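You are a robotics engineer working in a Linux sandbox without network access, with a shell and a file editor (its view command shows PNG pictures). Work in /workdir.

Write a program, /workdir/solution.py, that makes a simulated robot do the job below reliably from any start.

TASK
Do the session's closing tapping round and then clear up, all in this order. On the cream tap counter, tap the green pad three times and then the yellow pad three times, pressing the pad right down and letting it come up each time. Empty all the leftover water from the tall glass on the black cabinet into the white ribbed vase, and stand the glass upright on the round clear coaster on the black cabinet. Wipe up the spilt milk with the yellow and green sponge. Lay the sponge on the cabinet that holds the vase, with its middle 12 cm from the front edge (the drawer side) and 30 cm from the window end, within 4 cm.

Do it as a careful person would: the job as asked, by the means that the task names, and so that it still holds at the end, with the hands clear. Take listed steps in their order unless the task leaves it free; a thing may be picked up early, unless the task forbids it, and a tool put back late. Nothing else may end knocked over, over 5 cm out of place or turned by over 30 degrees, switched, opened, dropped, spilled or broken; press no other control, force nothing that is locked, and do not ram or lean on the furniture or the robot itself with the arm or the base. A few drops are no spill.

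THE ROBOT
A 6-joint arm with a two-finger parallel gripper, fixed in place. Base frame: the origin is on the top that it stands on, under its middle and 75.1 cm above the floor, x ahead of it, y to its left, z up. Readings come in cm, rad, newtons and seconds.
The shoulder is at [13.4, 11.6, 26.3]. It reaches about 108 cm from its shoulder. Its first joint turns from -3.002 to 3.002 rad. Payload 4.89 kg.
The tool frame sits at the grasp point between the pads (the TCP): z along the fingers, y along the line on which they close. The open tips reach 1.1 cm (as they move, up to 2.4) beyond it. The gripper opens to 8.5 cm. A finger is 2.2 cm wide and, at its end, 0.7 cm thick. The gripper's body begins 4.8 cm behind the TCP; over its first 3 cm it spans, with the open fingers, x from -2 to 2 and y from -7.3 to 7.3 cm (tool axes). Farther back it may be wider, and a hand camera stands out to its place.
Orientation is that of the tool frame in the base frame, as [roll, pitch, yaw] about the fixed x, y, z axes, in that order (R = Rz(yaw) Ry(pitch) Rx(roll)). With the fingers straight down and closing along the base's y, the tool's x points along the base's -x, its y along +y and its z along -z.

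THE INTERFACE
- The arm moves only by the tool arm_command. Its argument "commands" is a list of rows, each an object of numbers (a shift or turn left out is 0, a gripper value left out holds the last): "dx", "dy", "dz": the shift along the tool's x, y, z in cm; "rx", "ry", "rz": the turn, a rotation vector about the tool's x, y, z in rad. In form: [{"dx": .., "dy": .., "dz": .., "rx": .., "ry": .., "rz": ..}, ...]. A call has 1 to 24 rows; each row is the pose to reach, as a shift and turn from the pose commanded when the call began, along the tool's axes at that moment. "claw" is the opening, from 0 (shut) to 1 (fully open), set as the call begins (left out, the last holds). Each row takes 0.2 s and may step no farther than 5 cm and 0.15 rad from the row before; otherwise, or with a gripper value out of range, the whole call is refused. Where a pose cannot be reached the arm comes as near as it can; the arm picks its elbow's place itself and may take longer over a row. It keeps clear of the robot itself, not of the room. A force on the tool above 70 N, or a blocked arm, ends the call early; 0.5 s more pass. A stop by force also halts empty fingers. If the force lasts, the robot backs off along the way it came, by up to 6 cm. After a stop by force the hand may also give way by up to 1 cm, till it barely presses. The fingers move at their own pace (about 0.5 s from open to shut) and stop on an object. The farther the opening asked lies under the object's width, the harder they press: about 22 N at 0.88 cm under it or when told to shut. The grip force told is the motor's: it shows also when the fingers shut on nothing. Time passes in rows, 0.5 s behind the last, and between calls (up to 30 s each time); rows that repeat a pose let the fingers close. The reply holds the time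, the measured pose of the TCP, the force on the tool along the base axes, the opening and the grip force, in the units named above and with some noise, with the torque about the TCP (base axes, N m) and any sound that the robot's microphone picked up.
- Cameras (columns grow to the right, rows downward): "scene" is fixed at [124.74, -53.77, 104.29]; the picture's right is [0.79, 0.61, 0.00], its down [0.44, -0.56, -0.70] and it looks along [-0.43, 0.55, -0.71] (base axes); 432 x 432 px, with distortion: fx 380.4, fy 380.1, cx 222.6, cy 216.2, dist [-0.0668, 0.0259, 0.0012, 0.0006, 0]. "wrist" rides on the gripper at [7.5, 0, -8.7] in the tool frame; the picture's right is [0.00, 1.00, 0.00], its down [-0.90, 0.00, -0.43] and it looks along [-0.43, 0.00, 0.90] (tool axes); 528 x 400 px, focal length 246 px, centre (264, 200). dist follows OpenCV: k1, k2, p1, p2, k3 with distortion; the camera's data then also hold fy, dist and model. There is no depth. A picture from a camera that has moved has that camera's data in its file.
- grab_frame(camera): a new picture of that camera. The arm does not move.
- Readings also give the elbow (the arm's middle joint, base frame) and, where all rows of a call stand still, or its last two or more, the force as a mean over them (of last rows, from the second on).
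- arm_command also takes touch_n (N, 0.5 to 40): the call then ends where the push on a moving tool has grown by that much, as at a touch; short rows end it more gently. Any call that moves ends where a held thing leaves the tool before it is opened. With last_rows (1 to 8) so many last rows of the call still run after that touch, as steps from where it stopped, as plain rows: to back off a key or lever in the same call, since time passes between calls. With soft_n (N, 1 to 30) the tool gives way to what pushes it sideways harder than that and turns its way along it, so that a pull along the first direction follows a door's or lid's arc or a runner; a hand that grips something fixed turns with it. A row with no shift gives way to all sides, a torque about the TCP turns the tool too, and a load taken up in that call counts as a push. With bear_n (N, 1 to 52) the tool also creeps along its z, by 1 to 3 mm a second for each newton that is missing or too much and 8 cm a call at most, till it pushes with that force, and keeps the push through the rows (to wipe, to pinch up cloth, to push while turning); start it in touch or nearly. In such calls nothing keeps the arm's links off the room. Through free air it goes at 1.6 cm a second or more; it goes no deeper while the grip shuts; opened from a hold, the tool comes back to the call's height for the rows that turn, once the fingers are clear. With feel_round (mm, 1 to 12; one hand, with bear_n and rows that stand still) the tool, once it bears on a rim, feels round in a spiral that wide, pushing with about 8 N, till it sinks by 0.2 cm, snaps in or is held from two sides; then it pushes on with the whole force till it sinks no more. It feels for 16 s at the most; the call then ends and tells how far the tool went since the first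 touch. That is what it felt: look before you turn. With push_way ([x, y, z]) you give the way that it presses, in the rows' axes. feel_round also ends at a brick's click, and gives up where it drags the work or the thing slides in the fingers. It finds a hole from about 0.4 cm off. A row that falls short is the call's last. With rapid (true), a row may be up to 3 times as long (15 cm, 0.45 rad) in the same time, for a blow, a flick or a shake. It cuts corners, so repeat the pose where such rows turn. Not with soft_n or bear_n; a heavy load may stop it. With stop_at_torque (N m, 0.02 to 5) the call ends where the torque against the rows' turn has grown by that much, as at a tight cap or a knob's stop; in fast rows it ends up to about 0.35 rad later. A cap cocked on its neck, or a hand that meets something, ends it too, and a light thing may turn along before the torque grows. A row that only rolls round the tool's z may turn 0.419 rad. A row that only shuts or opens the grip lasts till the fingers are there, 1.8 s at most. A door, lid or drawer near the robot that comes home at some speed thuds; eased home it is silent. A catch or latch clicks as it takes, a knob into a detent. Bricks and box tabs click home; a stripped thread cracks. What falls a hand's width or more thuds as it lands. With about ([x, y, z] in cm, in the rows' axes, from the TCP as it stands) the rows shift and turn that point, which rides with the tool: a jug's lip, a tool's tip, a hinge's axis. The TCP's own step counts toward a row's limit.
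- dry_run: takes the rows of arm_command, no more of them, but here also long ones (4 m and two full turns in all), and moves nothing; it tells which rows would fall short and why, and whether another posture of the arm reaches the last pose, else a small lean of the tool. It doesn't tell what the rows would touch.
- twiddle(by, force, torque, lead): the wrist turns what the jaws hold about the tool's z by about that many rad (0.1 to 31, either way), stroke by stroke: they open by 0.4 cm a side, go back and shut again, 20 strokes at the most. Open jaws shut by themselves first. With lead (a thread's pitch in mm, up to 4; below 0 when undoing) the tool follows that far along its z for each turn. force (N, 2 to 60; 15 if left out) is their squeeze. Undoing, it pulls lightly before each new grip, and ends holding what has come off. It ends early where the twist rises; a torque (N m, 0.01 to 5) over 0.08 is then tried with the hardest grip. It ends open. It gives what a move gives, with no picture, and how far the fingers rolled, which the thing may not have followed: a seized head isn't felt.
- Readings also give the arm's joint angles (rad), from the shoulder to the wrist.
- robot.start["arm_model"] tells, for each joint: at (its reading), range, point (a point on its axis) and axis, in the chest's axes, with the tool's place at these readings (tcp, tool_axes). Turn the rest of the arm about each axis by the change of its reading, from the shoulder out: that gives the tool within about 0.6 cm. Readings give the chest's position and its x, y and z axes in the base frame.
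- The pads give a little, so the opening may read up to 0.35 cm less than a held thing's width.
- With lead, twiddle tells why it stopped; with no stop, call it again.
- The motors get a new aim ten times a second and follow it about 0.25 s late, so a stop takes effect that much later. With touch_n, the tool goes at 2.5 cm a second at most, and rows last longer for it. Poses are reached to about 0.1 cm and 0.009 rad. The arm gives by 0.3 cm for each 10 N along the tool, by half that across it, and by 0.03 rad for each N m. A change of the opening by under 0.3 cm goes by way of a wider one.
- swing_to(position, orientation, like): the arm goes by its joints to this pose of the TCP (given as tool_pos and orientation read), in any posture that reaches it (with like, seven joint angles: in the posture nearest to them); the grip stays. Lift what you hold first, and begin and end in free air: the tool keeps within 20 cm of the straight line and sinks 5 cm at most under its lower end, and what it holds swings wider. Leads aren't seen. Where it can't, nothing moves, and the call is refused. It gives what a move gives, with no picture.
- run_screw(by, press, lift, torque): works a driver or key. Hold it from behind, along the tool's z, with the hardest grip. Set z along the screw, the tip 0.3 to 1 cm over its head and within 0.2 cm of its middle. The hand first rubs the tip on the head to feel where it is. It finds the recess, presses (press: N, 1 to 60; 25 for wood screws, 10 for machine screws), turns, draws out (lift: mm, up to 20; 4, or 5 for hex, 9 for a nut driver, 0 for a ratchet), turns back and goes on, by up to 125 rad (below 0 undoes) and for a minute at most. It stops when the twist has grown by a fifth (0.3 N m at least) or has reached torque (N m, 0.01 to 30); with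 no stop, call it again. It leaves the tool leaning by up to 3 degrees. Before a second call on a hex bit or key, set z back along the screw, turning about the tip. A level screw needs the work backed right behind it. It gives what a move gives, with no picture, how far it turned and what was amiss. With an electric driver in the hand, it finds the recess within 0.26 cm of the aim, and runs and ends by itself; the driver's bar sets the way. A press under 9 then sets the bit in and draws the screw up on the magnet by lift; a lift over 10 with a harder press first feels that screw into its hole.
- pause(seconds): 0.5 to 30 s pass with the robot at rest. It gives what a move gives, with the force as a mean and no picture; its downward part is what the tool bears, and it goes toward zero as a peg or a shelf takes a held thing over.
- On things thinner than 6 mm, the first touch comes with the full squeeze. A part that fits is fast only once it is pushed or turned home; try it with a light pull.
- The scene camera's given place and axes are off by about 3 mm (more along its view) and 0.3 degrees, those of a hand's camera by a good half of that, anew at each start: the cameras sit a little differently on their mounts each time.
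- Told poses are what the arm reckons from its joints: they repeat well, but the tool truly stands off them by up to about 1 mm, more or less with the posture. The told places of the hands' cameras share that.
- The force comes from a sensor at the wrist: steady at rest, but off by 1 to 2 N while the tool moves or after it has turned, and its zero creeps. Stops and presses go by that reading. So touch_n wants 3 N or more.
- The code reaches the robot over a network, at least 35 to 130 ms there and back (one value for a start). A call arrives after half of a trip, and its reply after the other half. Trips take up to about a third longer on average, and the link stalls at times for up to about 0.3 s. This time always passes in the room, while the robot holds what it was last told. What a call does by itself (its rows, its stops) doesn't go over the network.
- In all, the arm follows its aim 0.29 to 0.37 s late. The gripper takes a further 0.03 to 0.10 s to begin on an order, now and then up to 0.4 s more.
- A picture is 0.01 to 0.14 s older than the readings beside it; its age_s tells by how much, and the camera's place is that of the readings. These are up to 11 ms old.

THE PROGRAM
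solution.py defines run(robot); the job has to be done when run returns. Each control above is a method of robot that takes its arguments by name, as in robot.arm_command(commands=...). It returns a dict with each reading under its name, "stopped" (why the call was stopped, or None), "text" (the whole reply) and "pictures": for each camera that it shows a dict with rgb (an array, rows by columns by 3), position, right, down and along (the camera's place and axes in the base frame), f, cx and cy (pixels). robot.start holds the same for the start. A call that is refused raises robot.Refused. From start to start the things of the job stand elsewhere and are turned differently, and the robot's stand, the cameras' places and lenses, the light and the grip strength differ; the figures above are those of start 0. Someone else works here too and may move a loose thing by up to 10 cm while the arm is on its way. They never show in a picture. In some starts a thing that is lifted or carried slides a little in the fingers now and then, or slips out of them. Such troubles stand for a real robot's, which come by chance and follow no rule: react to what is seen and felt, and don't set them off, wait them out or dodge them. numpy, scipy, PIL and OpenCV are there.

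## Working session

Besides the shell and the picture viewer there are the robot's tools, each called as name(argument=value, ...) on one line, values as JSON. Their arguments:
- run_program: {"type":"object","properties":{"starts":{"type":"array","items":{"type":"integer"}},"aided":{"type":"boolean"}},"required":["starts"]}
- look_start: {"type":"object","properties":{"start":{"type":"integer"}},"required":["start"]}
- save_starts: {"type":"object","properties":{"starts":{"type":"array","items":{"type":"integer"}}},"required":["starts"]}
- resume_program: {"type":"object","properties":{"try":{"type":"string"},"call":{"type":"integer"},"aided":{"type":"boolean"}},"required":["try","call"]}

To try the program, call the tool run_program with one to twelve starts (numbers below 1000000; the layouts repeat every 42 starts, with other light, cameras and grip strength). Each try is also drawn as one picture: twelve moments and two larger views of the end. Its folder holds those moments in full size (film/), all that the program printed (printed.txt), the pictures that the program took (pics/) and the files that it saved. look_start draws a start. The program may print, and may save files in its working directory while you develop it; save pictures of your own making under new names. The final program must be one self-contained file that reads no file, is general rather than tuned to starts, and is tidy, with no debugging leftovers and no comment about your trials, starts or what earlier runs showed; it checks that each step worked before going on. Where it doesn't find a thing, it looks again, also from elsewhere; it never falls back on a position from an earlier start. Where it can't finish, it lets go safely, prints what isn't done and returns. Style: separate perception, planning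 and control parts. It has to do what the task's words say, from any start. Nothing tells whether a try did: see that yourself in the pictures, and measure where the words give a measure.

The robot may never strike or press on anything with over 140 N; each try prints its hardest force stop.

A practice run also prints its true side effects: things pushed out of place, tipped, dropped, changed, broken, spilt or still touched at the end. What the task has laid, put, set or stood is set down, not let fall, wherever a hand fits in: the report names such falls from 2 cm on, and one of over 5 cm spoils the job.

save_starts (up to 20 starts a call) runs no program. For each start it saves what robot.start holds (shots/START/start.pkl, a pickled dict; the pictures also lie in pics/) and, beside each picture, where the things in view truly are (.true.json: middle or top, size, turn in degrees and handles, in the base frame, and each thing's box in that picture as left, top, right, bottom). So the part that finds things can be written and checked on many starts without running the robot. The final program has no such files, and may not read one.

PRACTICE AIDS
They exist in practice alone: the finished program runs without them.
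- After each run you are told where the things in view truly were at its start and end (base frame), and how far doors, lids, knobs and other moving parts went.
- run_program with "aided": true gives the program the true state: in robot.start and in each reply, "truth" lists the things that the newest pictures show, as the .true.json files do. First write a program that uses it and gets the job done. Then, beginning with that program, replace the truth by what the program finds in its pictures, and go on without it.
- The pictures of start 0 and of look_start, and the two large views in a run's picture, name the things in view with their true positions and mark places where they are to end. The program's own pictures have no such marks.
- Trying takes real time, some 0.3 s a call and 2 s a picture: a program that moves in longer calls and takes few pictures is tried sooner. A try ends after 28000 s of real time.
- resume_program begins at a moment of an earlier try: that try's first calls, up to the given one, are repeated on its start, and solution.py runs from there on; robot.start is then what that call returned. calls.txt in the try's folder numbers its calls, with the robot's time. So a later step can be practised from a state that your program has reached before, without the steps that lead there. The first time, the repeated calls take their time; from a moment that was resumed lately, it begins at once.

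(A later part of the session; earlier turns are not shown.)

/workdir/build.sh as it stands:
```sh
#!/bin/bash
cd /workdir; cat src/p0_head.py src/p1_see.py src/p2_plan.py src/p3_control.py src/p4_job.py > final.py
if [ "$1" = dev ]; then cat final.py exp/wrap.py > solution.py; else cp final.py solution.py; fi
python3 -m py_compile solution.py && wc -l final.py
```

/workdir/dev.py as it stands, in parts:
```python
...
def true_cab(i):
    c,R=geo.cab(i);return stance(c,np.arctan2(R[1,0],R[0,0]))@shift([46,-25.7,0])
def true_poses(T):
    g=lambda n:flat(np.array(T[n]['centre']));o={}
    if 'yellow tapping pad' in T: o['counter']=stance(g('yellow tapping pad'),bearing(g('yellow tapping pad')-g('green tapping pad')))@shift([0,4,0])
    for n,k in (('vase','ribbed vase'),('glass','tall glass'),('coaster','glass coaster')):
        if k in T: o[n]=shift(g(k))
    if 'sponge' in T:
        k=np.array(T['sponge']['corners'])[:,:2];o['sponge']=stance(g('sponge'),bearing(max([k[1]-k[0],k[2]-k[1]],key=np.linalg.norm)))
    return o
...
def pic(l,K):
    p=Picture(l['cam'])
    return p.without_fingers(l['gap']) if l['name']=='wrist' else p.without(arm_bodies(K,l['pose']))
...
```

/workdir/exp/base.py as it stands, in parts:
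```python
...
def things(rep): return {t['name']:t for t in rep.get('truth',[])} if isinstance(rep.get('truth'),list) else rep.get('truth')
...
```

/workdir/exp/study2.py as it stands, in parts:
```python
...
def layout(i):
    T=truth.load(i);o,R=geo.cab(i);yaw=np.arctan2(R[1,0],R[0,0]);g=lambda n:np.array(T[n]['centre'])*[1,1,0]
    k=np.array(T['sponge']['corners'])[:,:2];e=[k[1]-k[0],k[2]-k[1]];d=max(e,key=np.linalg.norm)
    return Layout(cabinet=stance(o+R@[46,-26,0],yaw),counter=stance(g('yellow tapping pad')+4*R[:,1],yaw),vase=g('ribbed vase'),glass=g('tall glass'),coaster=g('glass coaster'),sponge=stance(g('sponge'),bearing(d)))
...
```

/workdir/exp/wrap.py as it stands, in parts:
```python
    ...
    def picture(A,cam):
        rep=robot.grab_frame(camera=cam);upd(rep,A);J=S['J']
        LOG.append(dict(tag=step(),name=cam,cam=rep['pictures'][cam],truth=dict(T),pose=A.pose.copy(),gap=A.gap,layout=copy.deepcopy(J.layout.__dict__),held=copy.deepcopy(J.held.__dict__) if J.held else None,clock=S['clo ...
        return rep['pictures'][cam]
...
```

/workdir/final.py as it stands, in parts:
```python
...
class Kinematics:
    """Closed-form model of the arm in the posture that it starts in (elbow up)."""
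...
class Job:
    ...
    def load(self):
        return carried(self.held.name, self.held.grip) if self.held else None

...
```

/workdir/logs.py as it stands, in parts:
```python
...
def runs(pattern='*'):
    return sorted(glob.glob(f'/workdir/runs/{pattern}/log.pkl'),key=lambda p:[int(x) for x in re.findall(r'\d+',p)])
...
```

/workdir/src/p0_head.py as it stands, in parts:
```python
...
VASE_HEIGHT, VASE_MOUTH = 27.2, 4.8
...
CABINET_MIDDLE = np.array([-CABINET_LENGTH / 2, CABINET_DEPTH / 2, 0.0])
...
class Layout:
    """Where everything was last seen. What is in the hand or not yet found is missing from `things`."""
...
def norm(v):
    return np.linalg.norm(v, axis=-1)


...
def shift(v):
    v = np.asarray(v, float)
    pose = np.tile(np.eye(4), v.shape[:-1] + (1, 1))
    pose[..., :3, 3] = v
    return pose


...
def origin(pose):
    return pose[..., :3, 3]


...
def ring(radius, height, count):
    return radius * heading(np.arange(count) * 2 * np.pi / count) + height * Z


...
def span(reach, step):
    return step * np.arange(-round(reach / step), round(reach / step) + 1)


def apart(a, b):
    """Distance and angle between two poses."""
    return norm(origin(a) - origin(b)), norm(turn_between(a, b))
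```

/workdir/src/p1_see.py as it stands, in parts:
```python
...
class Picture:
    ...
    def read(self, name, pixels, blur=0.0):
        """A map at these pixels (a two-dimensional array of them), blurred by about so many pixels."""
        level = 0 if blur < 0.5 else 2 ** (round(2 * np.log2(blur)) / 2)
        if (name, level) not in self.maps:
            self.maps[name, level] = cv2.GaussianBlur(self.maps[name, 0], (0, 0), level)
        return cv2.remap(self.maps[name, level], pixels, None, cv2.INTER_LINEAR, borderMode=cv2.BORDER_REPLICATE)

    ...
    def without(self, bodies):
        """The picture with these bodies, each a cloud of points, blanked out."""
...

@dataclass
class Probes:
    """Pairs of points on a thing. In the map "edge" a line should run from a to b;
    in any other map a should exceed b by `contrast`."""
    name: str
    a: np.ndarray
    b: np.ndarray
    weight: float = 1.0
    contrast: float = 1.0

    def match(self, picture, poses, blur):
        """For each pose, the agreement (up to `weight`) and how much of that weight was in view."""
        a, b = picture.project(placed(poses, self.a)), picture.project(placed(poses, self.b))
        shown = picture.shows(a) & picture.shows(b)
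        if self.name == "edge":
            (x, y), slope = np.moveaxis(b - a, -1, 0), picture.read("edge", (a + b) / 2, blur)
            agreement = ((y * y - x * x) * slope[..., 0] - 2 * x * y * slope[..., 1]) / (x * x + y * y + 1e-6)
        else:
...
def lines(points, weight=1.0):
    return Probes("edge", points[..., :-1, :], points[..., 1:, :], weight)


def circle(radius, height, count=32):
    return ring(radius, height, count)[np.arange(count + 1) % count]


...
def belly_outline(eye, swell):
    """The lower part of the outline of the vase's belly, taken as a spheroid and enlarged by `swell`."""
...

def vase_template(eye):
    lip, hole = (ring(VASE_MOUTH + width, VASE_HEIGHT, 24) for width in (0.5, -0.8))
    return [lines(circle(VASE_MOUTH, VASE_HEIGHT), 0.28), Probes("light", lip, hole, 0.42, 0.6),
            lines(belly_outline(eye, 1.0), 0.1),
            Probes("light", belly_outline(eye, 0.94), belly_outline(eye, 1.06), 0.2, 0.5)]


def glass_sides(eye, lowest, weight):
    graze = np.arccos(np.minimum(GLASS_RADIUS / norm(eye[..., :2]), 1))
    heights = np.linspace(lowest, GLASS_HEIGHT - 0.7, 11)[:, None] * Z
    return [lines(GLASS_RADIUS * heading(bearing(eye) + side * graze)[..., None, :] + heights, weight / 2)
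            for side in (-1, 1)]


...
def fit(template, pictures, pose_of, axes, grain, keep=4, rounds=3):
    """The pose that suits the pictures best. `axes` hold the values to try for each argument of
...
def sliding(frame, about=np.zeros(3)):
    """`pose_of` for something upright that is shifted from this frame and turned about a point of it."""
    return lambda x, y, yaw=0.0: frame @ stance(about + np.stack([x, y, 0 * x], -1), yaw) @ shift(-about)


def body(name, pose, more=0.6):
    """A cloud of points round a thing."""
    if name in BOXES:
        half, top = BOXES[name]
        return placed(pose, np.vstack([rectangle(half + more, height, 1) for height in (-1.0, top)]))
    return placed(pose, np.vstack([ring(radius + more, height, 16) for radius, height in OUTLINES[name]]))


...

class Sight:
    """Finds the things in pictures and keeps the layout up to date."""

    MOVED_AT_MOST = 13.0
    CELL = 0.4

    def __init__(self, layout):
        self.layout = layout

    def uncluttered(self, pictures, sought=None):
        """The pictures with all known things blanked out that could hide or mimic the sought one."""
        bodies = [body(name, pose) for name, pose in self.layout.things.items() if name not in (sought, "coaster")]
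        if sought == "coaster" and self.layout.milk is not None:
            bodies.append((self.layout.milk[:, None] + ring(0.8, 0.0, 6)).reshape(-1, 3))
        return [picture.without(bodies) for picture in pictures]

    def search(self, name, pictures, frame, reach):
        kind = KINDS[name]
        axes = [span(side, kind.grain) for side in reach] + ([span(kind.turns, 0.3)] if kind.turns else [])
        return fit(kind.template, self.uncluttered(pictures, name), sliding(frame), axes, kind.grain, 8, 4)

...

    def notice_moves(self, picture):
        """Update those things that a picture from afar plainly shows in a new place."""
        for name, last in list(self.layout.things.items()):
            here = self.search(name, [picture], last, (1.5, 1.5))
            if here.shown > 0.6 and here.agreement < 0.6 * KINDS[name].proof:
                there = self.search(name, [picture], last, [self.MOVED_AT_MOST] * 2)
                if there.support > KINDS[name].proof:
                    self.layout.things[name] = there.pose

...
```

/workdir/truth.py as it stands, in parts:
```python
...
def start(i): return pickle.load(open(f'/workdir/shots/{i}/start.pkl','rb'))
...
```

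```bash
cd /workdir; python3 - <<'E'
s=open('src/p1_see.py').read()
old=s[s.index("def vase_template(eye):"):s.index("def glass_sides(")]
new='''def mouth_template(eye):
    lip, hole = (ring(VASE_MOUTH + width, VASE_HEIGHT, 24) for width in (0.5, -0.8))
    return [lines(circle(VASE_MOUTH, VASE_HEIGHT), 0.4), Probes("light", lip, hole, 0.6, 0.6)]


def vase_template(eye):
    return mouth_template(eye) + [lines(belly_outline(eye, 1.0), 0.2),
                                  Probes("light", belly_outline(eye, 0.94), belly_outline(eye, 1.06), 0.3, 0.5)]


'''
s=s.replace(old,new)
old=s[s.index("@dataclass\nclass Kind:"):s.index("class Sight:")]
new='''@dataclass
class Kind:
    """How a thing is searched for: on what grid (cm), how far turned, and the support that proves it.
    `detail` is a template for measuring it from near by, where that differs."""
    template: object
    grain: float
    turns: float
    proof: float
    detail: object = None


KINDS = {"vase": Kind(vase_template, 1.0, 0.0, 0.6, mouth_template),
         "counter": Kind(counter_template, 2.0, np.pi, 0.52), "sponge": Kind(sponge_template, 1.5, np.pi / 2, 0.55),
         "glass": Kind(glass_template, 0.6, 0.0, 0.48), "coaster": Kind(coaster_template, 0.6, 0.0, 0.48)}


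'''
s=s.replace(old,new)
old=s[s.index("    def search(self, name"):s.index("    def notice_moves(")]
new='''    def search(self, name, pictures, frame, reach, template=None):
        kind = KINDS[name]
        axes = [span(side, kind.grain) for side in reach] + ([span(kind.turns, 0.3)] if kind.turns else [])
        return fit(template or kind.template, self.uncluttered(pictures, name), sliding(frame), axes, kind.grain, 8, 4)

    def find(self, name, pictures):
        """Look for a thing anywhere on the cabinet, or ahead of the robot while that is unknown.
        Where pictures from near by show it, they give its exact place."""
        if self.layout.cabinet is None:
            found = self.search(name, pictures, shift(70 * X), (60, 100))
        else:
            found = self.search(name, pictures, self.layout.cabinet @ shift(CABINET_MIDDLE), (43, 24))
        if found.support > KINDS[name].proof * max(1.0, found.shown) ** 0.25:
            near = [picture for picture in pictures if norm(picture.eye - origin(found.pose)) < self.NEAR]
            closer = self.search(name, near, found.pose, (3, 3)) if near else found
            self.layout.things[name] = (closer if closer.support > 0.8 * KINDS[name].proof else found).pose

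    def track(self, name, picture):
        """Measure a thing from near by. Tells whether it was seen; less proof will do where it was expected."""
        last = self.layout.things[name]
        found = self.search(name, [picture], last, [self.MOVED_AT_MOST] * 2, KINDS[name].detail)
        seen = found.support > KINDS[name].proof * (0.7 if apart(found.pose, last)[0] < 1.5 else 1.0)
        if seen:
            self.layout.things[name] = found.pose
        return seen

'''
s=s.replace(old,new).replace("    MOVED_AT_MOST = 13.0\n","    MOVED_AT_MOST, NEAR = 13.0, 65.0\n")
open('src/p1_see.py','w').write(s)
E
cat > exp/t_survey.py <<'E'
# offline replay of the survey on logged pictures
from dev import *
import sys,re
R={}
for p in logs.runs(sys.argv[1]):
    L=logs.load(p);n=int(re.findall(r'start(\d+)',p)[0]);K=Kinematics(truth.start(n%42))
    if not L[0]['tag'].startswith('survey') or len(L)<9: continue
    T=true_poses(truth.load(n%42));cab=true_cab(n%42)
    P=[pic(l,K) for l in L[:8]]
    lay=Layout();S=Sight(lay);lay.cabinet=L[8]['layout']['cabinet'];lay.things={k:v for k,v in T.items()};lay.milk=L[8]['layout']['milk']
    for name in sys.argv[2].split(','):
      o=[]
      def rec(lab,f):
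        e=norm(origin(f.pose)-origin(T[name]));o.append('%s e %4.1f s %.2f a %.2f n %.2f |'%(lab,e,f.support,f.agreement,f.shown));R.setdefault((name,lab),[]).append((e,f.support/max(1,f.shown)**.25,f.agreement,f.support))
      for lab,pp in (('start',P[:2]),('tour',P[2:]),('all',P)):
        f=S.search(name,pp,lay.cabinet@shift(CABINET_MIDDLE),(43,24));rec(lab,f)
      rec('near',S.search(name,[q for q in P if norm(q.eye-origin(f.pose))<S.NEAR],f.pose,(3,3)))
      if name=='vase':
        # best false match: the true place blanked
        q=[x.without([body('vase',T['vase'],1.5)]) for x in P]
        rec('false',S.search(name,q,lay.cabinet@shift(CABINET_MIDDLE),(43,24)))
        for l in L:
            if l['name']=='wrist' and l['tag']=='empty_glass/approach':
                f=S.search(name,[pic(l,K).without([])],l['layout']['things']['vase'],(13,13),mouth_template);e=norm(origin(f.pose)-origin(T[name]));o.append('trk %.1f s %.2f'%(e,f.support));R.setdefault((name,'trk'),[]).append((e,f.support,f.agreement,f.support))
      print(logs.name(p),name,*o,flush=True)
for k,v in R.items():
    v=np.array(v);print(k,'err mean %.2f max %.1f | proof min %.2f max %.2f | agr min %.2f max %.2f | sup min %.2f'%(v[:,0].mean(),v[:,0].max(),v[:,1].min(),v[:,1].max(),v[:,2].min(),v[:,2].max(),v[:,3].min()))
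E
(./py exp/t_survey.py '03[289]*' vase > tmp/s1.txt &  ./py exp/t_survey.py '03[89]*' counter,sponge,glass,coaster > tmp/s2.txt; wait); cut -c1-260 tmp/s1.txt; tail -16 tmp/s2.txt
```

```text
032_start1 vase start e  1.1 s 1.01 a 0.80 n 1.69 | tour e  1.2 s 1.80 a 0.81 n 4.99 | all e  1.2 s 2.09 a 0.82 n 6.68 | near e  0.1 s 0.58 a 0.74 n 0.68 | false e 15.3 s 0.90 a 0.43 n 4.43 | trk 0.2 s 0.86 trk 0.2 s 0.74
032_start17 vase start e  1.2 s 0.95 a 0.69 n 2.00 | tour e  1.0 s 1.43 a 0.74 n 3.79 | all e  1.1 s 1.74 a 0.73 n 5.77 | near e  0.2 s 0.69 a 0.72 n 1.00 | false e 14.0 s 0.77 a 0.44 n 3.16 | trk 0.2 s 0.82 trk 0.2 s 0.66
032_start20 vase start e  0.6 s 0.96 a 0.69 n 2.02 | tour e  0.6 s 1.83 a 0.79 n 5.48 | all e  0.6 s 2.09 a 0.77 n 7.50 | near e  0.4 s 0.81 a 0.80 n 1.12 | false e 14.6 s 0.67 a 0.32 n 4.62 | trk 0.1 s 0.89 trk 0.1 s 0.78
032_start29 vase start e  0.4 s 1.12 a 0.86 n 1.78 | tour e  0.4 s 1.80 a 0.91 n 3.97 | all e  0.4 s 2.15 a 0.90 n 5.75 | near e  0.2 s 0.57 a 0.78 n 0.61 | false e 18.9 s 0.52 a 0.23 n 5.22 | trk 0.3 s 0.88 trk 0.1 s 0.68
032_start35 vase start e  0.4 s 1.40 a 0.82 n 3.00 | tour e  0.4 s 1.35 a 0.83 n 2.75 | all e  0.4 s 1.97 a 0.83 n 5.75 | near e  0.1 s 0.70 a 0.75 n 0.95 | false e 18.2 s 0.63 a 0.27 n 5.40 | trk 0.2 s 0.87 trk 0.4 s 0.60
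032_start37 vase start e  0.7 s 1.00 a 0.78 n 1.73 | tour e  0.7 s 1.89 a 0.84 n 5.18 | all e  0.7 s 2.16 a 0.83 n 6.91 | near e  0.4 s 0.85 a 0.85 n 1.08 | false e 54.1 s 0.69 a 0.29 n 5.75 |
032_start52 vase start e  0.9 s 0.95 a 0.72 n 1.81 | tour e  0.5 s 1.12 a 0.78 n 2.12 | all e  0.7 s 1.48 a 0.76 n 3.92 | near e  0.2 s 0.61 a 0.74 n 0.76 | false e 54.7 s 0.62 a 0.27 n 5.31 | trk 0.3 s 0.82 trk 0.2 s 0.46
032_start57 vase start e  1.1 s 0.93 a 0.78 n 1.50 | tour e  1.1 s 1.66 a 0.72 n 5.39 | all e  1.1 s 1.93 a 0.74 n 6.89 | near e  0.3 s 0.79 a 0.78 n 1.10 | false e 16.1 s 0.66 a 0.30 n 4.97 | trk 0.2 s 0.87 trk 0.3 s 0.82 trk 0.2 s 0.67
032_start60 vase start e  0.3 s 1.03 a 0.74 n 2.05 | tour e  0.4 s 1.97 a 0.86 n 5.32 | all e  0.4 s 2.25 a 0.83 n 7.36 | near e  0.3 s 0.67 a 0.75 n 0.88 | false e 18.5 s 0.71 a 0.33 n 4.65 | trk 0.2 s 0.85 trk 0.3 s 0.66
032_start61 vase start e  1.5 s 0.88 a 0.72 n 1.57 | tour e  1.5 s 1.60 a 0.71 n 5.20 | all e  1.5 s 1.85 a 0.71 n 6.77 | near e  0.1 s 0.64 a 0.75 n 0.81 | false e 14.6 s 0.70 a 0.33 n 4.47 | trk 0.2 s 0.85 trk 0.2 s 0.85 trk 0.2 s 0.58
032_start65 vase start e  0.1 s 1.10 a 0.87 n 1.68 | tour e  0.1 s 2.08 a 0.87 n 5.79 | all e  0.1 s 2.39 a 0.88 n 7.47 | near e  0.1 s 0.84 a 0.76 n 1.31 | false e 20.5 s 0.68 a 0.31 n 5.00 | trk 0.1 s 0.86 trk 0.3 s 0.60
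032_start82 vase start e  1.0 s 0.98 a 0.78 n 1.66 | tour e  1.0 s 1.65 a 0.72 n 5.28 | all e  1.0 s 1.94 a 0.74 n 6.93 | near e  0.4 s 0.63 a 0.77 n 0.76 | false e 13.0 s 0.57 a 0.28 n 4.25 | trk 0.3 s 0.81
038_start14 vase start e  0.3 s 1.06 a 0.82 n 1.73 | tour e  0.2 s 2.01 a 0.86 n 5.58 | all e  0.2 s 2.30 a 0.85 n 7.31 | near e  0.2 s 0.81 a 0.78 n 1.16 | false e 20.4 s 0.55 a 0.24 n 5.10 | trk 0.3 s 0.88 trk 0.2 s 0.72
038_start17 vase start e  1.2 s 0.95 a 0.69 n 2.00 | tour e  1.0 s 1.43 a 0.74 n 3.79 | all e  1.1 s 1.74 a 0.73 n 5.77 | near e  0.2 s 0.69 a 0.72 n 0.99 | false e 14.1 s 0.77 a 0.44 n 3.15 | trk 0.4 s 0.81 trk 0.4 s 0.65
038_start22 vase start e  0.6 s 1.16 a 0.92 n 1.67 | tour e  0.4 s 2.11 a 0.87 n 6.01 | all e  0.5 s 2.43 a 0.88 n 7.67 | near e  0.2 s 0.97 a 0.79 n 1.60 | false e 29.3 s 0.59 a 0.26 n 5.47 | trk 0.4 s 0.85 trk 0.2 s 0.70
038_start34 vase start e  0.6 s 1.13 a 0.89 n 1.68 | tour e  0.4 s 1.93 a 0.88 n 4.94 | all e  0.4 s 2.26 a 0.88 n 6.62 | near e  0.2 s 0.67 a 0.75 n 0.86 | false e 16.0 s 0.57 a 0.27 n 4.61 | trk 0.2 s 0.86 trk 0.2 s 0.73
038_start35 vase start e  0.4 s 1.40 a 0.82 n 3.00 | tour e  0.4 s 1.35 a 0.84 n 2.71 | all e  0.4 s 1.97 a 0.83 n 5.71 | near e  0.1 s 0.71 a 0.77 n 0.92 | false e 18.2 s 0.62 a 0.27 n 5.40 | trk 0.2 s 0.85 trk 0.5 s 0.57
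038_start37 vase start e  0.7 s 1.00 a 0.78 n 1.73 | tour e  0.7 s 1.88 a 0.84 n 5.18 | all e  0.7 s 2.16 a 0.83 n 6.91 | near e  0.4 s 0.84 a 0.83 n 1.11 | false e 54.0 s 0.68 a 0.28 n 5.81 | trk 0.3 s 0.88 trk 0.3 s 0.72 trk 0.2 s 0.86 trk 0.4 s 0.52
038_start52 vase start e  0.9 s 0.95 a 0.72 n 1.81 | tour e  0.6 s 1.13 a 0.78 n 2.17 | all e  0.7 s 1.49 a 0.76 n 3.97 | near e  0.2 s 0.62 a 0.75 n 0.76 | false e 54.7 s 0.61 a 0.26 n 5.43 | trk 0.4 s 0.89 trk 0.4 s 0.89 trk 0.2 s 0.52 trk 0.5 s 0.88 trk 0.3
038_start60 vase start e  0.3 s 1.03 a 0.74 n 2.05 | tour e  0.4 s 1.97 a 0.86 n 5.33 | all e  0.4 s 2.24 a 0.83 n 7.37 | near e  0.3 s 0.67 a 0.74 n 0.89 | false e 18.4 s 0.71 a 0.33 n 4.66 | trk 0.3 s 0.87 trk 0.3 s 0.70 trk 0.2 s 0.84 trk 0.3 s 0.59
038_start61 vase start e  1.5 s 0.88 a 0.72 n 1.57 | tour e  1.5 s 1.59 a 0.71 n 5.21 | all e  1.5 s 1.84 a 0.71 n 6.78 | near e  0.0 s 0.65 a 0.76 n 0.81 | false e 14.6 s 0.70 a 0.33 n 4.47 | trk 0.2 s 0.86 trk 0.2 s 0.82 trk 0.3 s 0.55
038_start82 vase start e  1.0 s 0.98 a 0.78 n 1.65 | tour e  1.0 s 1.66 a 0.73 n 5.28 | all e  1.0 s 1.95 a 0.75 n 6.93 | near e  0.5 s 0.63 a 0.77 n 0.76 | false e 13.0 s 0.57 a 0.28 n 4.25 | trk 0.2 s 0.81 trk 0.2 s 0.90 trk 0.4 s 0.62
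039_start1008 vase start e  0.6 s 1.05 a 0.79 n 1.87 | tour e  0.4 s 1.99 a 0.88 n 5.22 | all e  0.5 s 2.27 a 0.86 n 7.09 | near e  0.1 s 0.65 a 0.74 n 0.85 | false e 12.2 s 0.72 a 0.37 n 3.92 | trk 0.2 s 0.85 trk 0.1 s 0.58
039_start1109 vase start e  0.5 s 1.02 a 0.74 n 2.00 | tour e  0.5 s 2.03 a 0.86 n 5.66 | all e  0.5 s 2.29 a 0.83 n 7.66 | near e  0.5 s 0.74 a 0.72 n 1.17 | false e 26.8 s 0.72 a 0.32 n 5.30 | trk 0.9 s 0.83 trk 0.5 s 0.90 trk 0.5 s 0.56
039_start1210 vase start e  0.3 s 1.06 a 0.78 n 1.96 | tour e  0.2 s 1.24 a 0.76 n 2.78 | all e  0.2 s 1.65 a 0.77 n 4.72 | near e  0.3 s 0.65 a 0.74 n 0.85 | false e 31.8 s 0.52 a 0.42 n 1.63 | trk 0.1 s 0.84 trk 0.3 s 0.67
039_start1311 vase start e  0.1 s 1.01 a 0.73 n 2.00 | tour e  0.2 s 1.95 a 0.88 n 5.01 | all e  0.2 s 2.22 a 0.84 n 7.01 | near e  0.2 s 0.64 a 0.77 n 0.76 | false e 17.5 s 0.67 a 0.31 n 4.82 | trk 0.2 s 0.84 trk 0.1 s 0.48
039_start1412 vase start e  0.3 s 1.06 a 0.70 n 2.40 | tour e  0.5 s 2.02 a 0.90 n 5.15 | all e  0.6 s 2.28 a 0.84 n 7.47 | near e  0.4 s 0.55 a 0.73 n 0.65 | false e 10.1 s 0.67 a 0.38 n 3.21 | trk 0.3 s 0.84 trk 0.2 s 0.69
039_start1513 vase start e  0.4 s 0.97 a 0.70 n 2.00 | tour e  0.4 s 1.86 a 0.83 n 5.11 | all e  0.4 s 2.12 a 0.80 n 7.11 | near e  0.2 s 0.57 a 0.75 n 0.65 | false e 15.2 s 0.87 a 0.40 n 4.77 | trk 0.6 s 0.82 trk 0.2 s 0.70
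039_start1614 vase start e  0.6 s 0.95 a 0.70 n 1.93 | tour e  0.2 s 0.93 a 0.70 n 1.85 | all e  0.5 s 1.32 a 0.69 n 3.83 | near e  0.4 s 0.69 a 0.78 n 0.88 | false e 17.3 s 0.89 a 0.39 n 5.24 |
039_start1715 vase start e  2.4 s 0.92 a 0.55 n 2.85 | tour e  2.1 s 1.10 a 0.58 n 3.63 | all e  2.4 s 1.45 a 0.57 n 6.46 | near e  0.2 s 0.62 a 0.74 n 0.77 | false e 13.4 s 0.89 a 0.41 n 4.68 | trk 0.1 s 0.87 trk 0.1 s 0.87 trk 0.1 s 0.60
039_start1816 vase start e  0.3 s 1.08 a 0.91 n 1.50 | tour e  0.2 s 2.04 a 0.90 n 5.26 | all e  0.2 s 2.34 a 0.91 n 6.76 | near e  0.2 s 0.64 a 0.78 n 0.76 | false e 19.3 s 0.65 a 0.29 n 4.95 | trk 0.4 s 0.78 trk 0.2 s 0.47 trk 0.2 s 0.90 trk 0.2 s 0.50
039_start1917 vase start e  0.3 s 1.03 a 0.78 n 1.85 | tour e  0.4 s 2.05 a 0.88 n 5.54 | all e  0.4 s 2.31 a 0.86 n 7.39 | near e  0.5 s 0.77 a 0.76 n 1.11 | false e 14.0 s 0.65 a 0.31 n 4.55 | trk 0.6 s 0.79 trk 0.5 s 0.53
039_start2018 vase start e  0.6 s 1.14 a 0.75 n 2.40 | tour e  0.4 s 1.77 a 0.78 n 5.26 | all e  0.5 s 2.11 a 0.77 n 7.62 | near e  0.3 s 0.68 a 0.77 n 0.85 | false e 12.7 s 0.63 a 0.31 n 4.30 | trk 0.3 s 0.90 trk 0.1 s 0.73
039_start2119 vase start e  0.5 s 0.95 a 0.77 n 1.61 | tour e  0.2 s 1.17 a 0.79 n 2.27 | all e  0.3 s 1.53 a 0.79 n 3.88 | near e  0.2 s 0.65 a 0.77 n 0.81 | false e 17.3 s 0.54 a 0.27 n 4.05 | trk 0.4 s 0.84 trk 0.3 s 0.66
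('vase', 'start') err mean 0.71 max 2.4 | proof min 0.71 max 1.06 | agr min 0.55 max 0.92 | sup min 0.88
('vase', 'tour') err mean 0.63 max 2.1 | proof min 0.80 max 1.35 | agr min 0.58 max 0.91 | sup min 0.93
('vase', 'all') err mean 0.67 max 2.4 | proof min 0.91 max 1.46 | agr min 0.57 max 0.91 | sup min 1.32
('vase', 'near') err mean 0.25 max 0.5 | proof min 0.55 max 0.86 | agr min 0.72 max 0.85 | sup min 0.55
('vase', 'false') err mean 21.55 max 54.7 | proof min 0.34 max 0.62 | agr min 0.23 max 0.44 | sup min 0.52
('vase', 'trk') err mean 0.27 max 0.9 | proof min 0.46 max 0.90 | agr min 0.57 max 0.94 | sup min 0.46
('counter', 'start') err mean 0.43 max 0.9 | proof min 0.78 max 1.06 | agr min 0.67 max 0.91 | sup min 0.93
('counter', 'tour') err mean 0.39 max 1.1 | proof min 0.94 max 1.31 | agr min 0.63 max 0.89 | sup min 1.12
('counter', 'all') err mean 0.38 max 1.0 | proof min 1.05 max 1.44 | agr min 0.65 max 0.90 | sup min 1.60
('counter', 'near') err mean 0.28 max 0.7 | proof min 0.88 max 1.07 | agr min 0.82 max 0.92 | sup min 0.97
('sponge', 'start') err mean 0.50 max 0.9 | proof min 0.42 max 0.76 | agr min 0.37 max 0.65 | sup min 0.48
('sponge', 'tour') err mean 0.45 max 2.3 | proof min 0.69 max 1.10 | agr min 0.49 max 0.78 | sup min 0.91
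('sponge', 'all') err mean 0.47 max 2.3 | proof min 0.72 max 1.16 | agr min 0.46 max 0.74 | sup min 1.13
('sponge', 'near') err mean 0.28 max 0.5 | proof min 0.71 max 0.89 | agr min 0.74 max 0.84 | sup min 0.71
('glass', 'start') err mean 0.52 max 1.5 | proof min 0.34 max 0.61 | agr min 0.29 max 0.62 | sup min 0.41
('glass', 'tour') err mean 0.33 max 0.6 | proof min 0.55 max 0.87 | agr min 0.40 max 0.66 | sup min 0.70
('glass', 'all') err mean 0.31 max 0.6 | proof min 0.53 max 0.90 | agr min 0.37 max 0.59 | sup min 0.79
('glass', 'near') err mean 0.29 max 0.6 | proof min 0.53 max 0.86 | agr min 0.45 max 0.70 | sup min 0.63
('coaster', 'start') err mean 0.39 max 0.8 | proof min 0.58 max 0.91 | agr min 0.52 max 0.79 | sup min 0.66
('coaster', 'tour') err mean 0.39 max 1.4 | proof min 0.85 max 1.18 | agr min 0.64 max 0.81 | sup min 0.92
('coaster', 'all') err mean 0.36 max 1.4 | proof min 0.81 max 1.27 | agr min 0.61 max 0.80 | sup min 1.07
('coaster', 'near') err mean 0.30 max 0.6 | proof min 0.53 max 1.09 | agr min 0.69 max 0.85 | sup min 0.53
```

```bash
cd /workdir; python3 - <<'E'
s=open('src/p1_see.py').read()
old=s[s.index("@dataclass\nclass Kind:"):s.index("class Sight:")]
new='''@dataclass
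class Kind:
    """How a thing is searched for: on what grid (cm), how far turned, and the support that proves it."""
    template: object
    grain: float
    turns: float
    proof: float


KINDS = {"vase": Kind(vase_template, 1.0, 0.0, 0.66), "counter": Kind(counter_template, 2.0, np.pi, 0.52),
         "sponge": Kind(sponge_template, 1.5, np.pi / 2, 0.55), "glass": Kind(glass_template, 0.6, 0.0, 0.48),
         "coaster": Kind(coaster_template, 0.6, 0.0, 0.48)}
# For pouring, the vase is measured by its mouth alone.
CLOSE_KINDS = {**KINDS, "vase": Kind(mouth_template, 1.0, 0.0, 0.55)}


'''
s=s.replace(old,new)
old=s[s.index("    def search(self, name"):s.index("    def find(self")]
new='''    def search(self, name, pictures, frame, reach, kinds=KINDS):
        kind = kinds[name]
        axes = [span(side, kind.grain) for side in reach] + ([span(kind.turns, 0.3)] if kind.turns else [])
        return fit(kind.template, self.uncluttered(pictures, name), sliding(frame), axes, kind.grain, 8, 4)

'''
s=s.replace(old,new)
s=s.replace("closer.support > 0.8 * KINDS","closer.support > 0.7 * KINDS")
s=s.replace("""[self.MOVED_AT_MOST] * 2, KINDS[name].detail)
        seen = found.support > KINDS[name].proof""","""[self.MOVED_AT_MOST] * 2, CLOSE_KINDS)
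        seen = found.support > CLOSE_KINDS[name].proof""")
open('src/p1_see.py','w').write(s)
E
sed -i 's/(13,13),mouth_template)/(13,13),CLOSE_KINDS)/' exp/t_survey.py; cat exp/fake.py
```

```text
"""dry run of the Job with a kinematic arm and noisy truth"""
from dev import *
import dev,sys,io,contextlib,traceback
from multiprocessing import Pool
from exp.study4 import world
class Refused(Exception): pass
def one(a):
    i,seed,move=a
    rng=np.random.default_rng(1000*seed+i);true,TP=world(i);out=[];st=truth.start(i)
    class R:
        start=st;Refused=Refused
    J=Job(R);A=J.arm;S=J.sight;lay=J.layout;W=dict(m=9,t=0,held=None,wiped=0)
    def noisy(p,s,y=0): return shift(np.r_[rng.normal(0,s,2),0])@p@turn(2,rng.normal(0,y))
    if move:
        n=['sponge','glass','coaster'][seed%3]
        for _ in range(200):
            old=true.things.pop(n);p=shift(heading(rng.uniform(0,7))*rng.uniform(4,10))@old@turn(2,rng.uniform(-.4,.4)*(n=='sponge'));l=placed(inverse(true.cabinet),origin(p))
            d=min(TP.distance(origin(p)+h*Z) if 0 else TP.distance((origin(p)+h*Z)[None])[0] for h in (2,8,15))
            if d>9.5 and l[1]>7 and l[1]<46.5 and -84<l[0]<-12 and KDTree(true.milk).query(origin(p))[0]>7: true.things[n]=p;out.append('moved %s to %s'%(n,l[:2].round(0)));break
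            true.things[n]=old
    def send(poses,**o):
        steps=np.concatenate([A.pose[None],poses]);d,a=apart(steps[:-1],steps[1:])
        if d.max()>5 or a.max()>0.15 or len(poses)>24: raise Refused('row %.1f %.2f'%(d.max(),a.max()))
        A.stopped=None;W['t']+=0.2*len(poses)+0.6
        if 'touch_n' in o:
            if J.held: z=(poses@inverse(J.held.grip))[:,2,3]-(0.5 if J.held.name=='glass' else 0)
            elif A.gap<1: z=poses[:,2,3]-6.7
            else: z=np.ones(len(poses))
            if z.min()<0: poses=poses[:np.argmax(z<0)+1];A.stopped='touch';A.clicks+=1
        sl=TP.arm.solve(poses)[1].min()
        if sl<-0.3: out.append('REACH %.1f'%sl)
        ign=('sponge','glass','counter','coaster') if poses[:,2,3].min()<14 else ()
        m=TP.margin(poses,J.load(),ign,True).min()
        if m<W['m']: W['m']=m;W['at']=[f.name for f in traceback.extract_stack()][-7:-2]
        A.pose=poses[-1];return not A.stopped
    def claw(o):
        A.gap=8.5*o;A.squeeze=0
        if o<0.7:
            for n,g in (('glass',6.7),('sponge',3.7)):
                if n in true.things and norm(flat(origin(A.pose)-origin(true.things[n])))<3.5 and A.pose[2,3]<13: A.gap,A.squeeze=g,8;W['held']=(n,inverse(A.pose)@true.things.pop(n));break
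        elif W['held']:
            n,r=W['held'];p=A.pose@r;true.things[n]=stance(flat(origin(p)),yaw_of(p));W['held']=None
    A.send=send;A.claw=claw;A.pinch=claw;A.rest=lambda s:None;A.picture=lambda c:None;wt=iter([4,1]*99);A.weight=lambda:next(wt)
    J.picture=lambda c:None;J.look=lambda:None;dev.Picture=lambda d:None
    def find(n,p): 
        if n in true.things: lay.things[n]=noisy(true.things[n],0.8 if n=='vase' else 0.35,0.02*(n in('sponge','counter')))
    def track(n,p): lay.things[n]=noisy(true.things[n],0.2,0.012*(n in('sponge','counter')));return True
    def cab(p): lay.cabinet=true.cabinet@shift([rng.normal(-.2,.4),rng.normal(.2,.35),0])
    def milk(p): lay.milk=true.milk
    def left(p):
        W['wiped']+=1;return None if len(p)<2 else []
    S.find,S.track,S.find_cabinet,S.measure_cabinet,S.find_milk,S.milk_left=find,track,cab,cab,milk,left
    S.notice_moves=lambda p:None;S.needle=lambda p:None;S.gripped_glass=lambda p,e:e;S.sponge_clings=lambda p,l:False
    rec=J.recover
    def recover(): out.append('SETBACK %r'%(sys.exc_info()[1],));rec()
    J.recover=recover;ts=J.take_sponge;N=[0]
    def take():
        N[0]+=not J.held;ts()
    J.take_sponge=take
    b=io.StringIO()
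    try:
        with contextlib.redirect_stdout(b): J.run()
    except Exception: out.append(traceback.format_exc())
    ok='is done' in b.getvalue()
    return ok,W['m'],'%2d/%d %s t %.0f picks %d minmargin %.1f %s %s'%(i,seed,'ok' if ok else b.getvalue().strip()[:60],W['t'],N[0],W['m'],W.get('at') if W['m']<0 else '',' '.join(out))
if __name__=='__main__':
    seeds=range(int(sys.argv[1]),int(sys.argv[2]));move=int(sys.argv[3]);L=[int(x) for x in sys.argv[4:]] or range(42)
    with Pool(4) as p: R=p.map(one,[(i,s,move) for s in seeds for i in L],1)
    for ok,m,t in R:
        if not ok or m<-0.2 or 'SETBACK' in t or 'REACH' in t or len(R)<50: print(t)
    print(sum(r[0] for r in R),'of',len(R))
```

```bash
cd /workdir; sed -i "s/0.8 if n=='vase' else 0.35/0.3/; s/with Pool(4)/with Pool(2)/; s/rng.normal(-.2,.4),rng.normal(.2,.35),0\])/rng.normal(-.2,.45),rng.normal(.3,.4),0])@shift(CABINET_MIDDLE)@turn(2,rng.normal(0,0.005))@shift(-CABINET_MIDDLE)/" exp/fake.py; time ./py exp/fake.py 1 3 0
```

```text
27/2 ok t 188 picks 1 minmargin -0.3 ['survey', 'tour', 'view_from', 'go', 'travel'] 
84 of 84
real	5m40.487s
user	11m0.136s
sys	0m6.171s
```

```bash
cd /workdir; time ./py exp/fake.py 0 3 1
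```

```text
13/0 Stopped: there is no room to grip the sponge. Not done: wipe t 134 picks 5 minmargin 0.1  moved sponge to [-13.   8.] SETBACK Setback('there is no room to grip the sponge') SETBACK Setback('there is no room to grip the sponge') SETBACK Setback('there is no room to grip the sponge') SETBACK Setback('there is no room to grip the sponge') SETBACK Setback('there is no room to grip the sponge')
19/0 Stopped: there is no room to grip the sponge. Not done: wipe t 132 picks 5 minmargin 0.7  moved sponge to [-12.   7.] SETBACK Setback('there is no room to grip the sponge') SETBACK Setback('there is no room to grip the sponge') SETBACK Setback('there is no room to grip the sponge') SETBACK Setback('there is no room to grip the sponge') SETBACK Setback('there is no room to grip the sponge')
22/0 Stopped: there is no room to grip the sponge. Not done: wipe t 131 picks 5 minmargin 0.5  moved sponge to [-21.   8.] SETBACK Setback('there is no room to grip the sponge') SETBACK Setback('there is no room to grip the sponge') SETBACK Setback('there is no room to grip the sponge') SETBACK Setback('there is no room to grip the sponge') SETBACK Setback('there is no room to grip the sponge')
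34/0 Stopped: there is no room to grip the sponge. Not done: wipe t 120 picks 5 minmargin 0.3  moved sponge to [-19.   9.] SETBACK Setback('there is no room to grip the sponge') SETBACK Setback('there is no room to grip the sponge') SETBACK Setback('there is no room to grip the sponge') SETBACK Setback('there is no room to grip the sponge') SETBACK Setback('there is no room to grip the sponge')
 5/2 Stopped: there is no room to wipe. Not done: wipe up the mil t 145 picks 1 minmargin 0.9  moved coaster to [-57.  19.] SETBACK Setback('there is no room to wipe') SETBACK Setback('there is no room to wipe') SETBACK Setback('there is no room to wipe') SETBACK Setback('there is no room to wipe') SETBACK Setback('there is no room to wipe')
37/2 Stopped: there is no room to wipe. Not done: wipe up the mil t 145 picks 1 minmargin 0.1  moved coaster to [-54.  20.] SETBACK Setback('there is no room to wipe') SETBACK Setback('there is no room to wipe') SETBACK Setback('there is no room to wipe') SETBACK Setback('there is no room to wipe') SETBACK Setback('there is no room to wipe')
120 of 126
real	8m38.413s
user	16m53.748s
sys	0m8.426s
```

```bash
cd /workdir; ./build.sh dev; python3 -c "
import random;random.seed(5)
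L=[3,4,5,6,7,8,11,12,13,15,16,20,21,23,24,25,28,29,30,31,32,33,36,38,39,41,14,22,37,40,18]
print([l+42*random.randrange(60,20000) for l in L])"
```

```text
1564 final.py
[354063, 495940, 731981, 42426, 643321, 345248, 73889, 218370, 158311, 514179, 648076, 341858, 526533, 750857, 142866, 792397, 345688, 20567, 300792, 564259, 387188, 253125, 538518, 222176, 101553, 193535, 614726, 176884, 184543, 4996, 9846]
```

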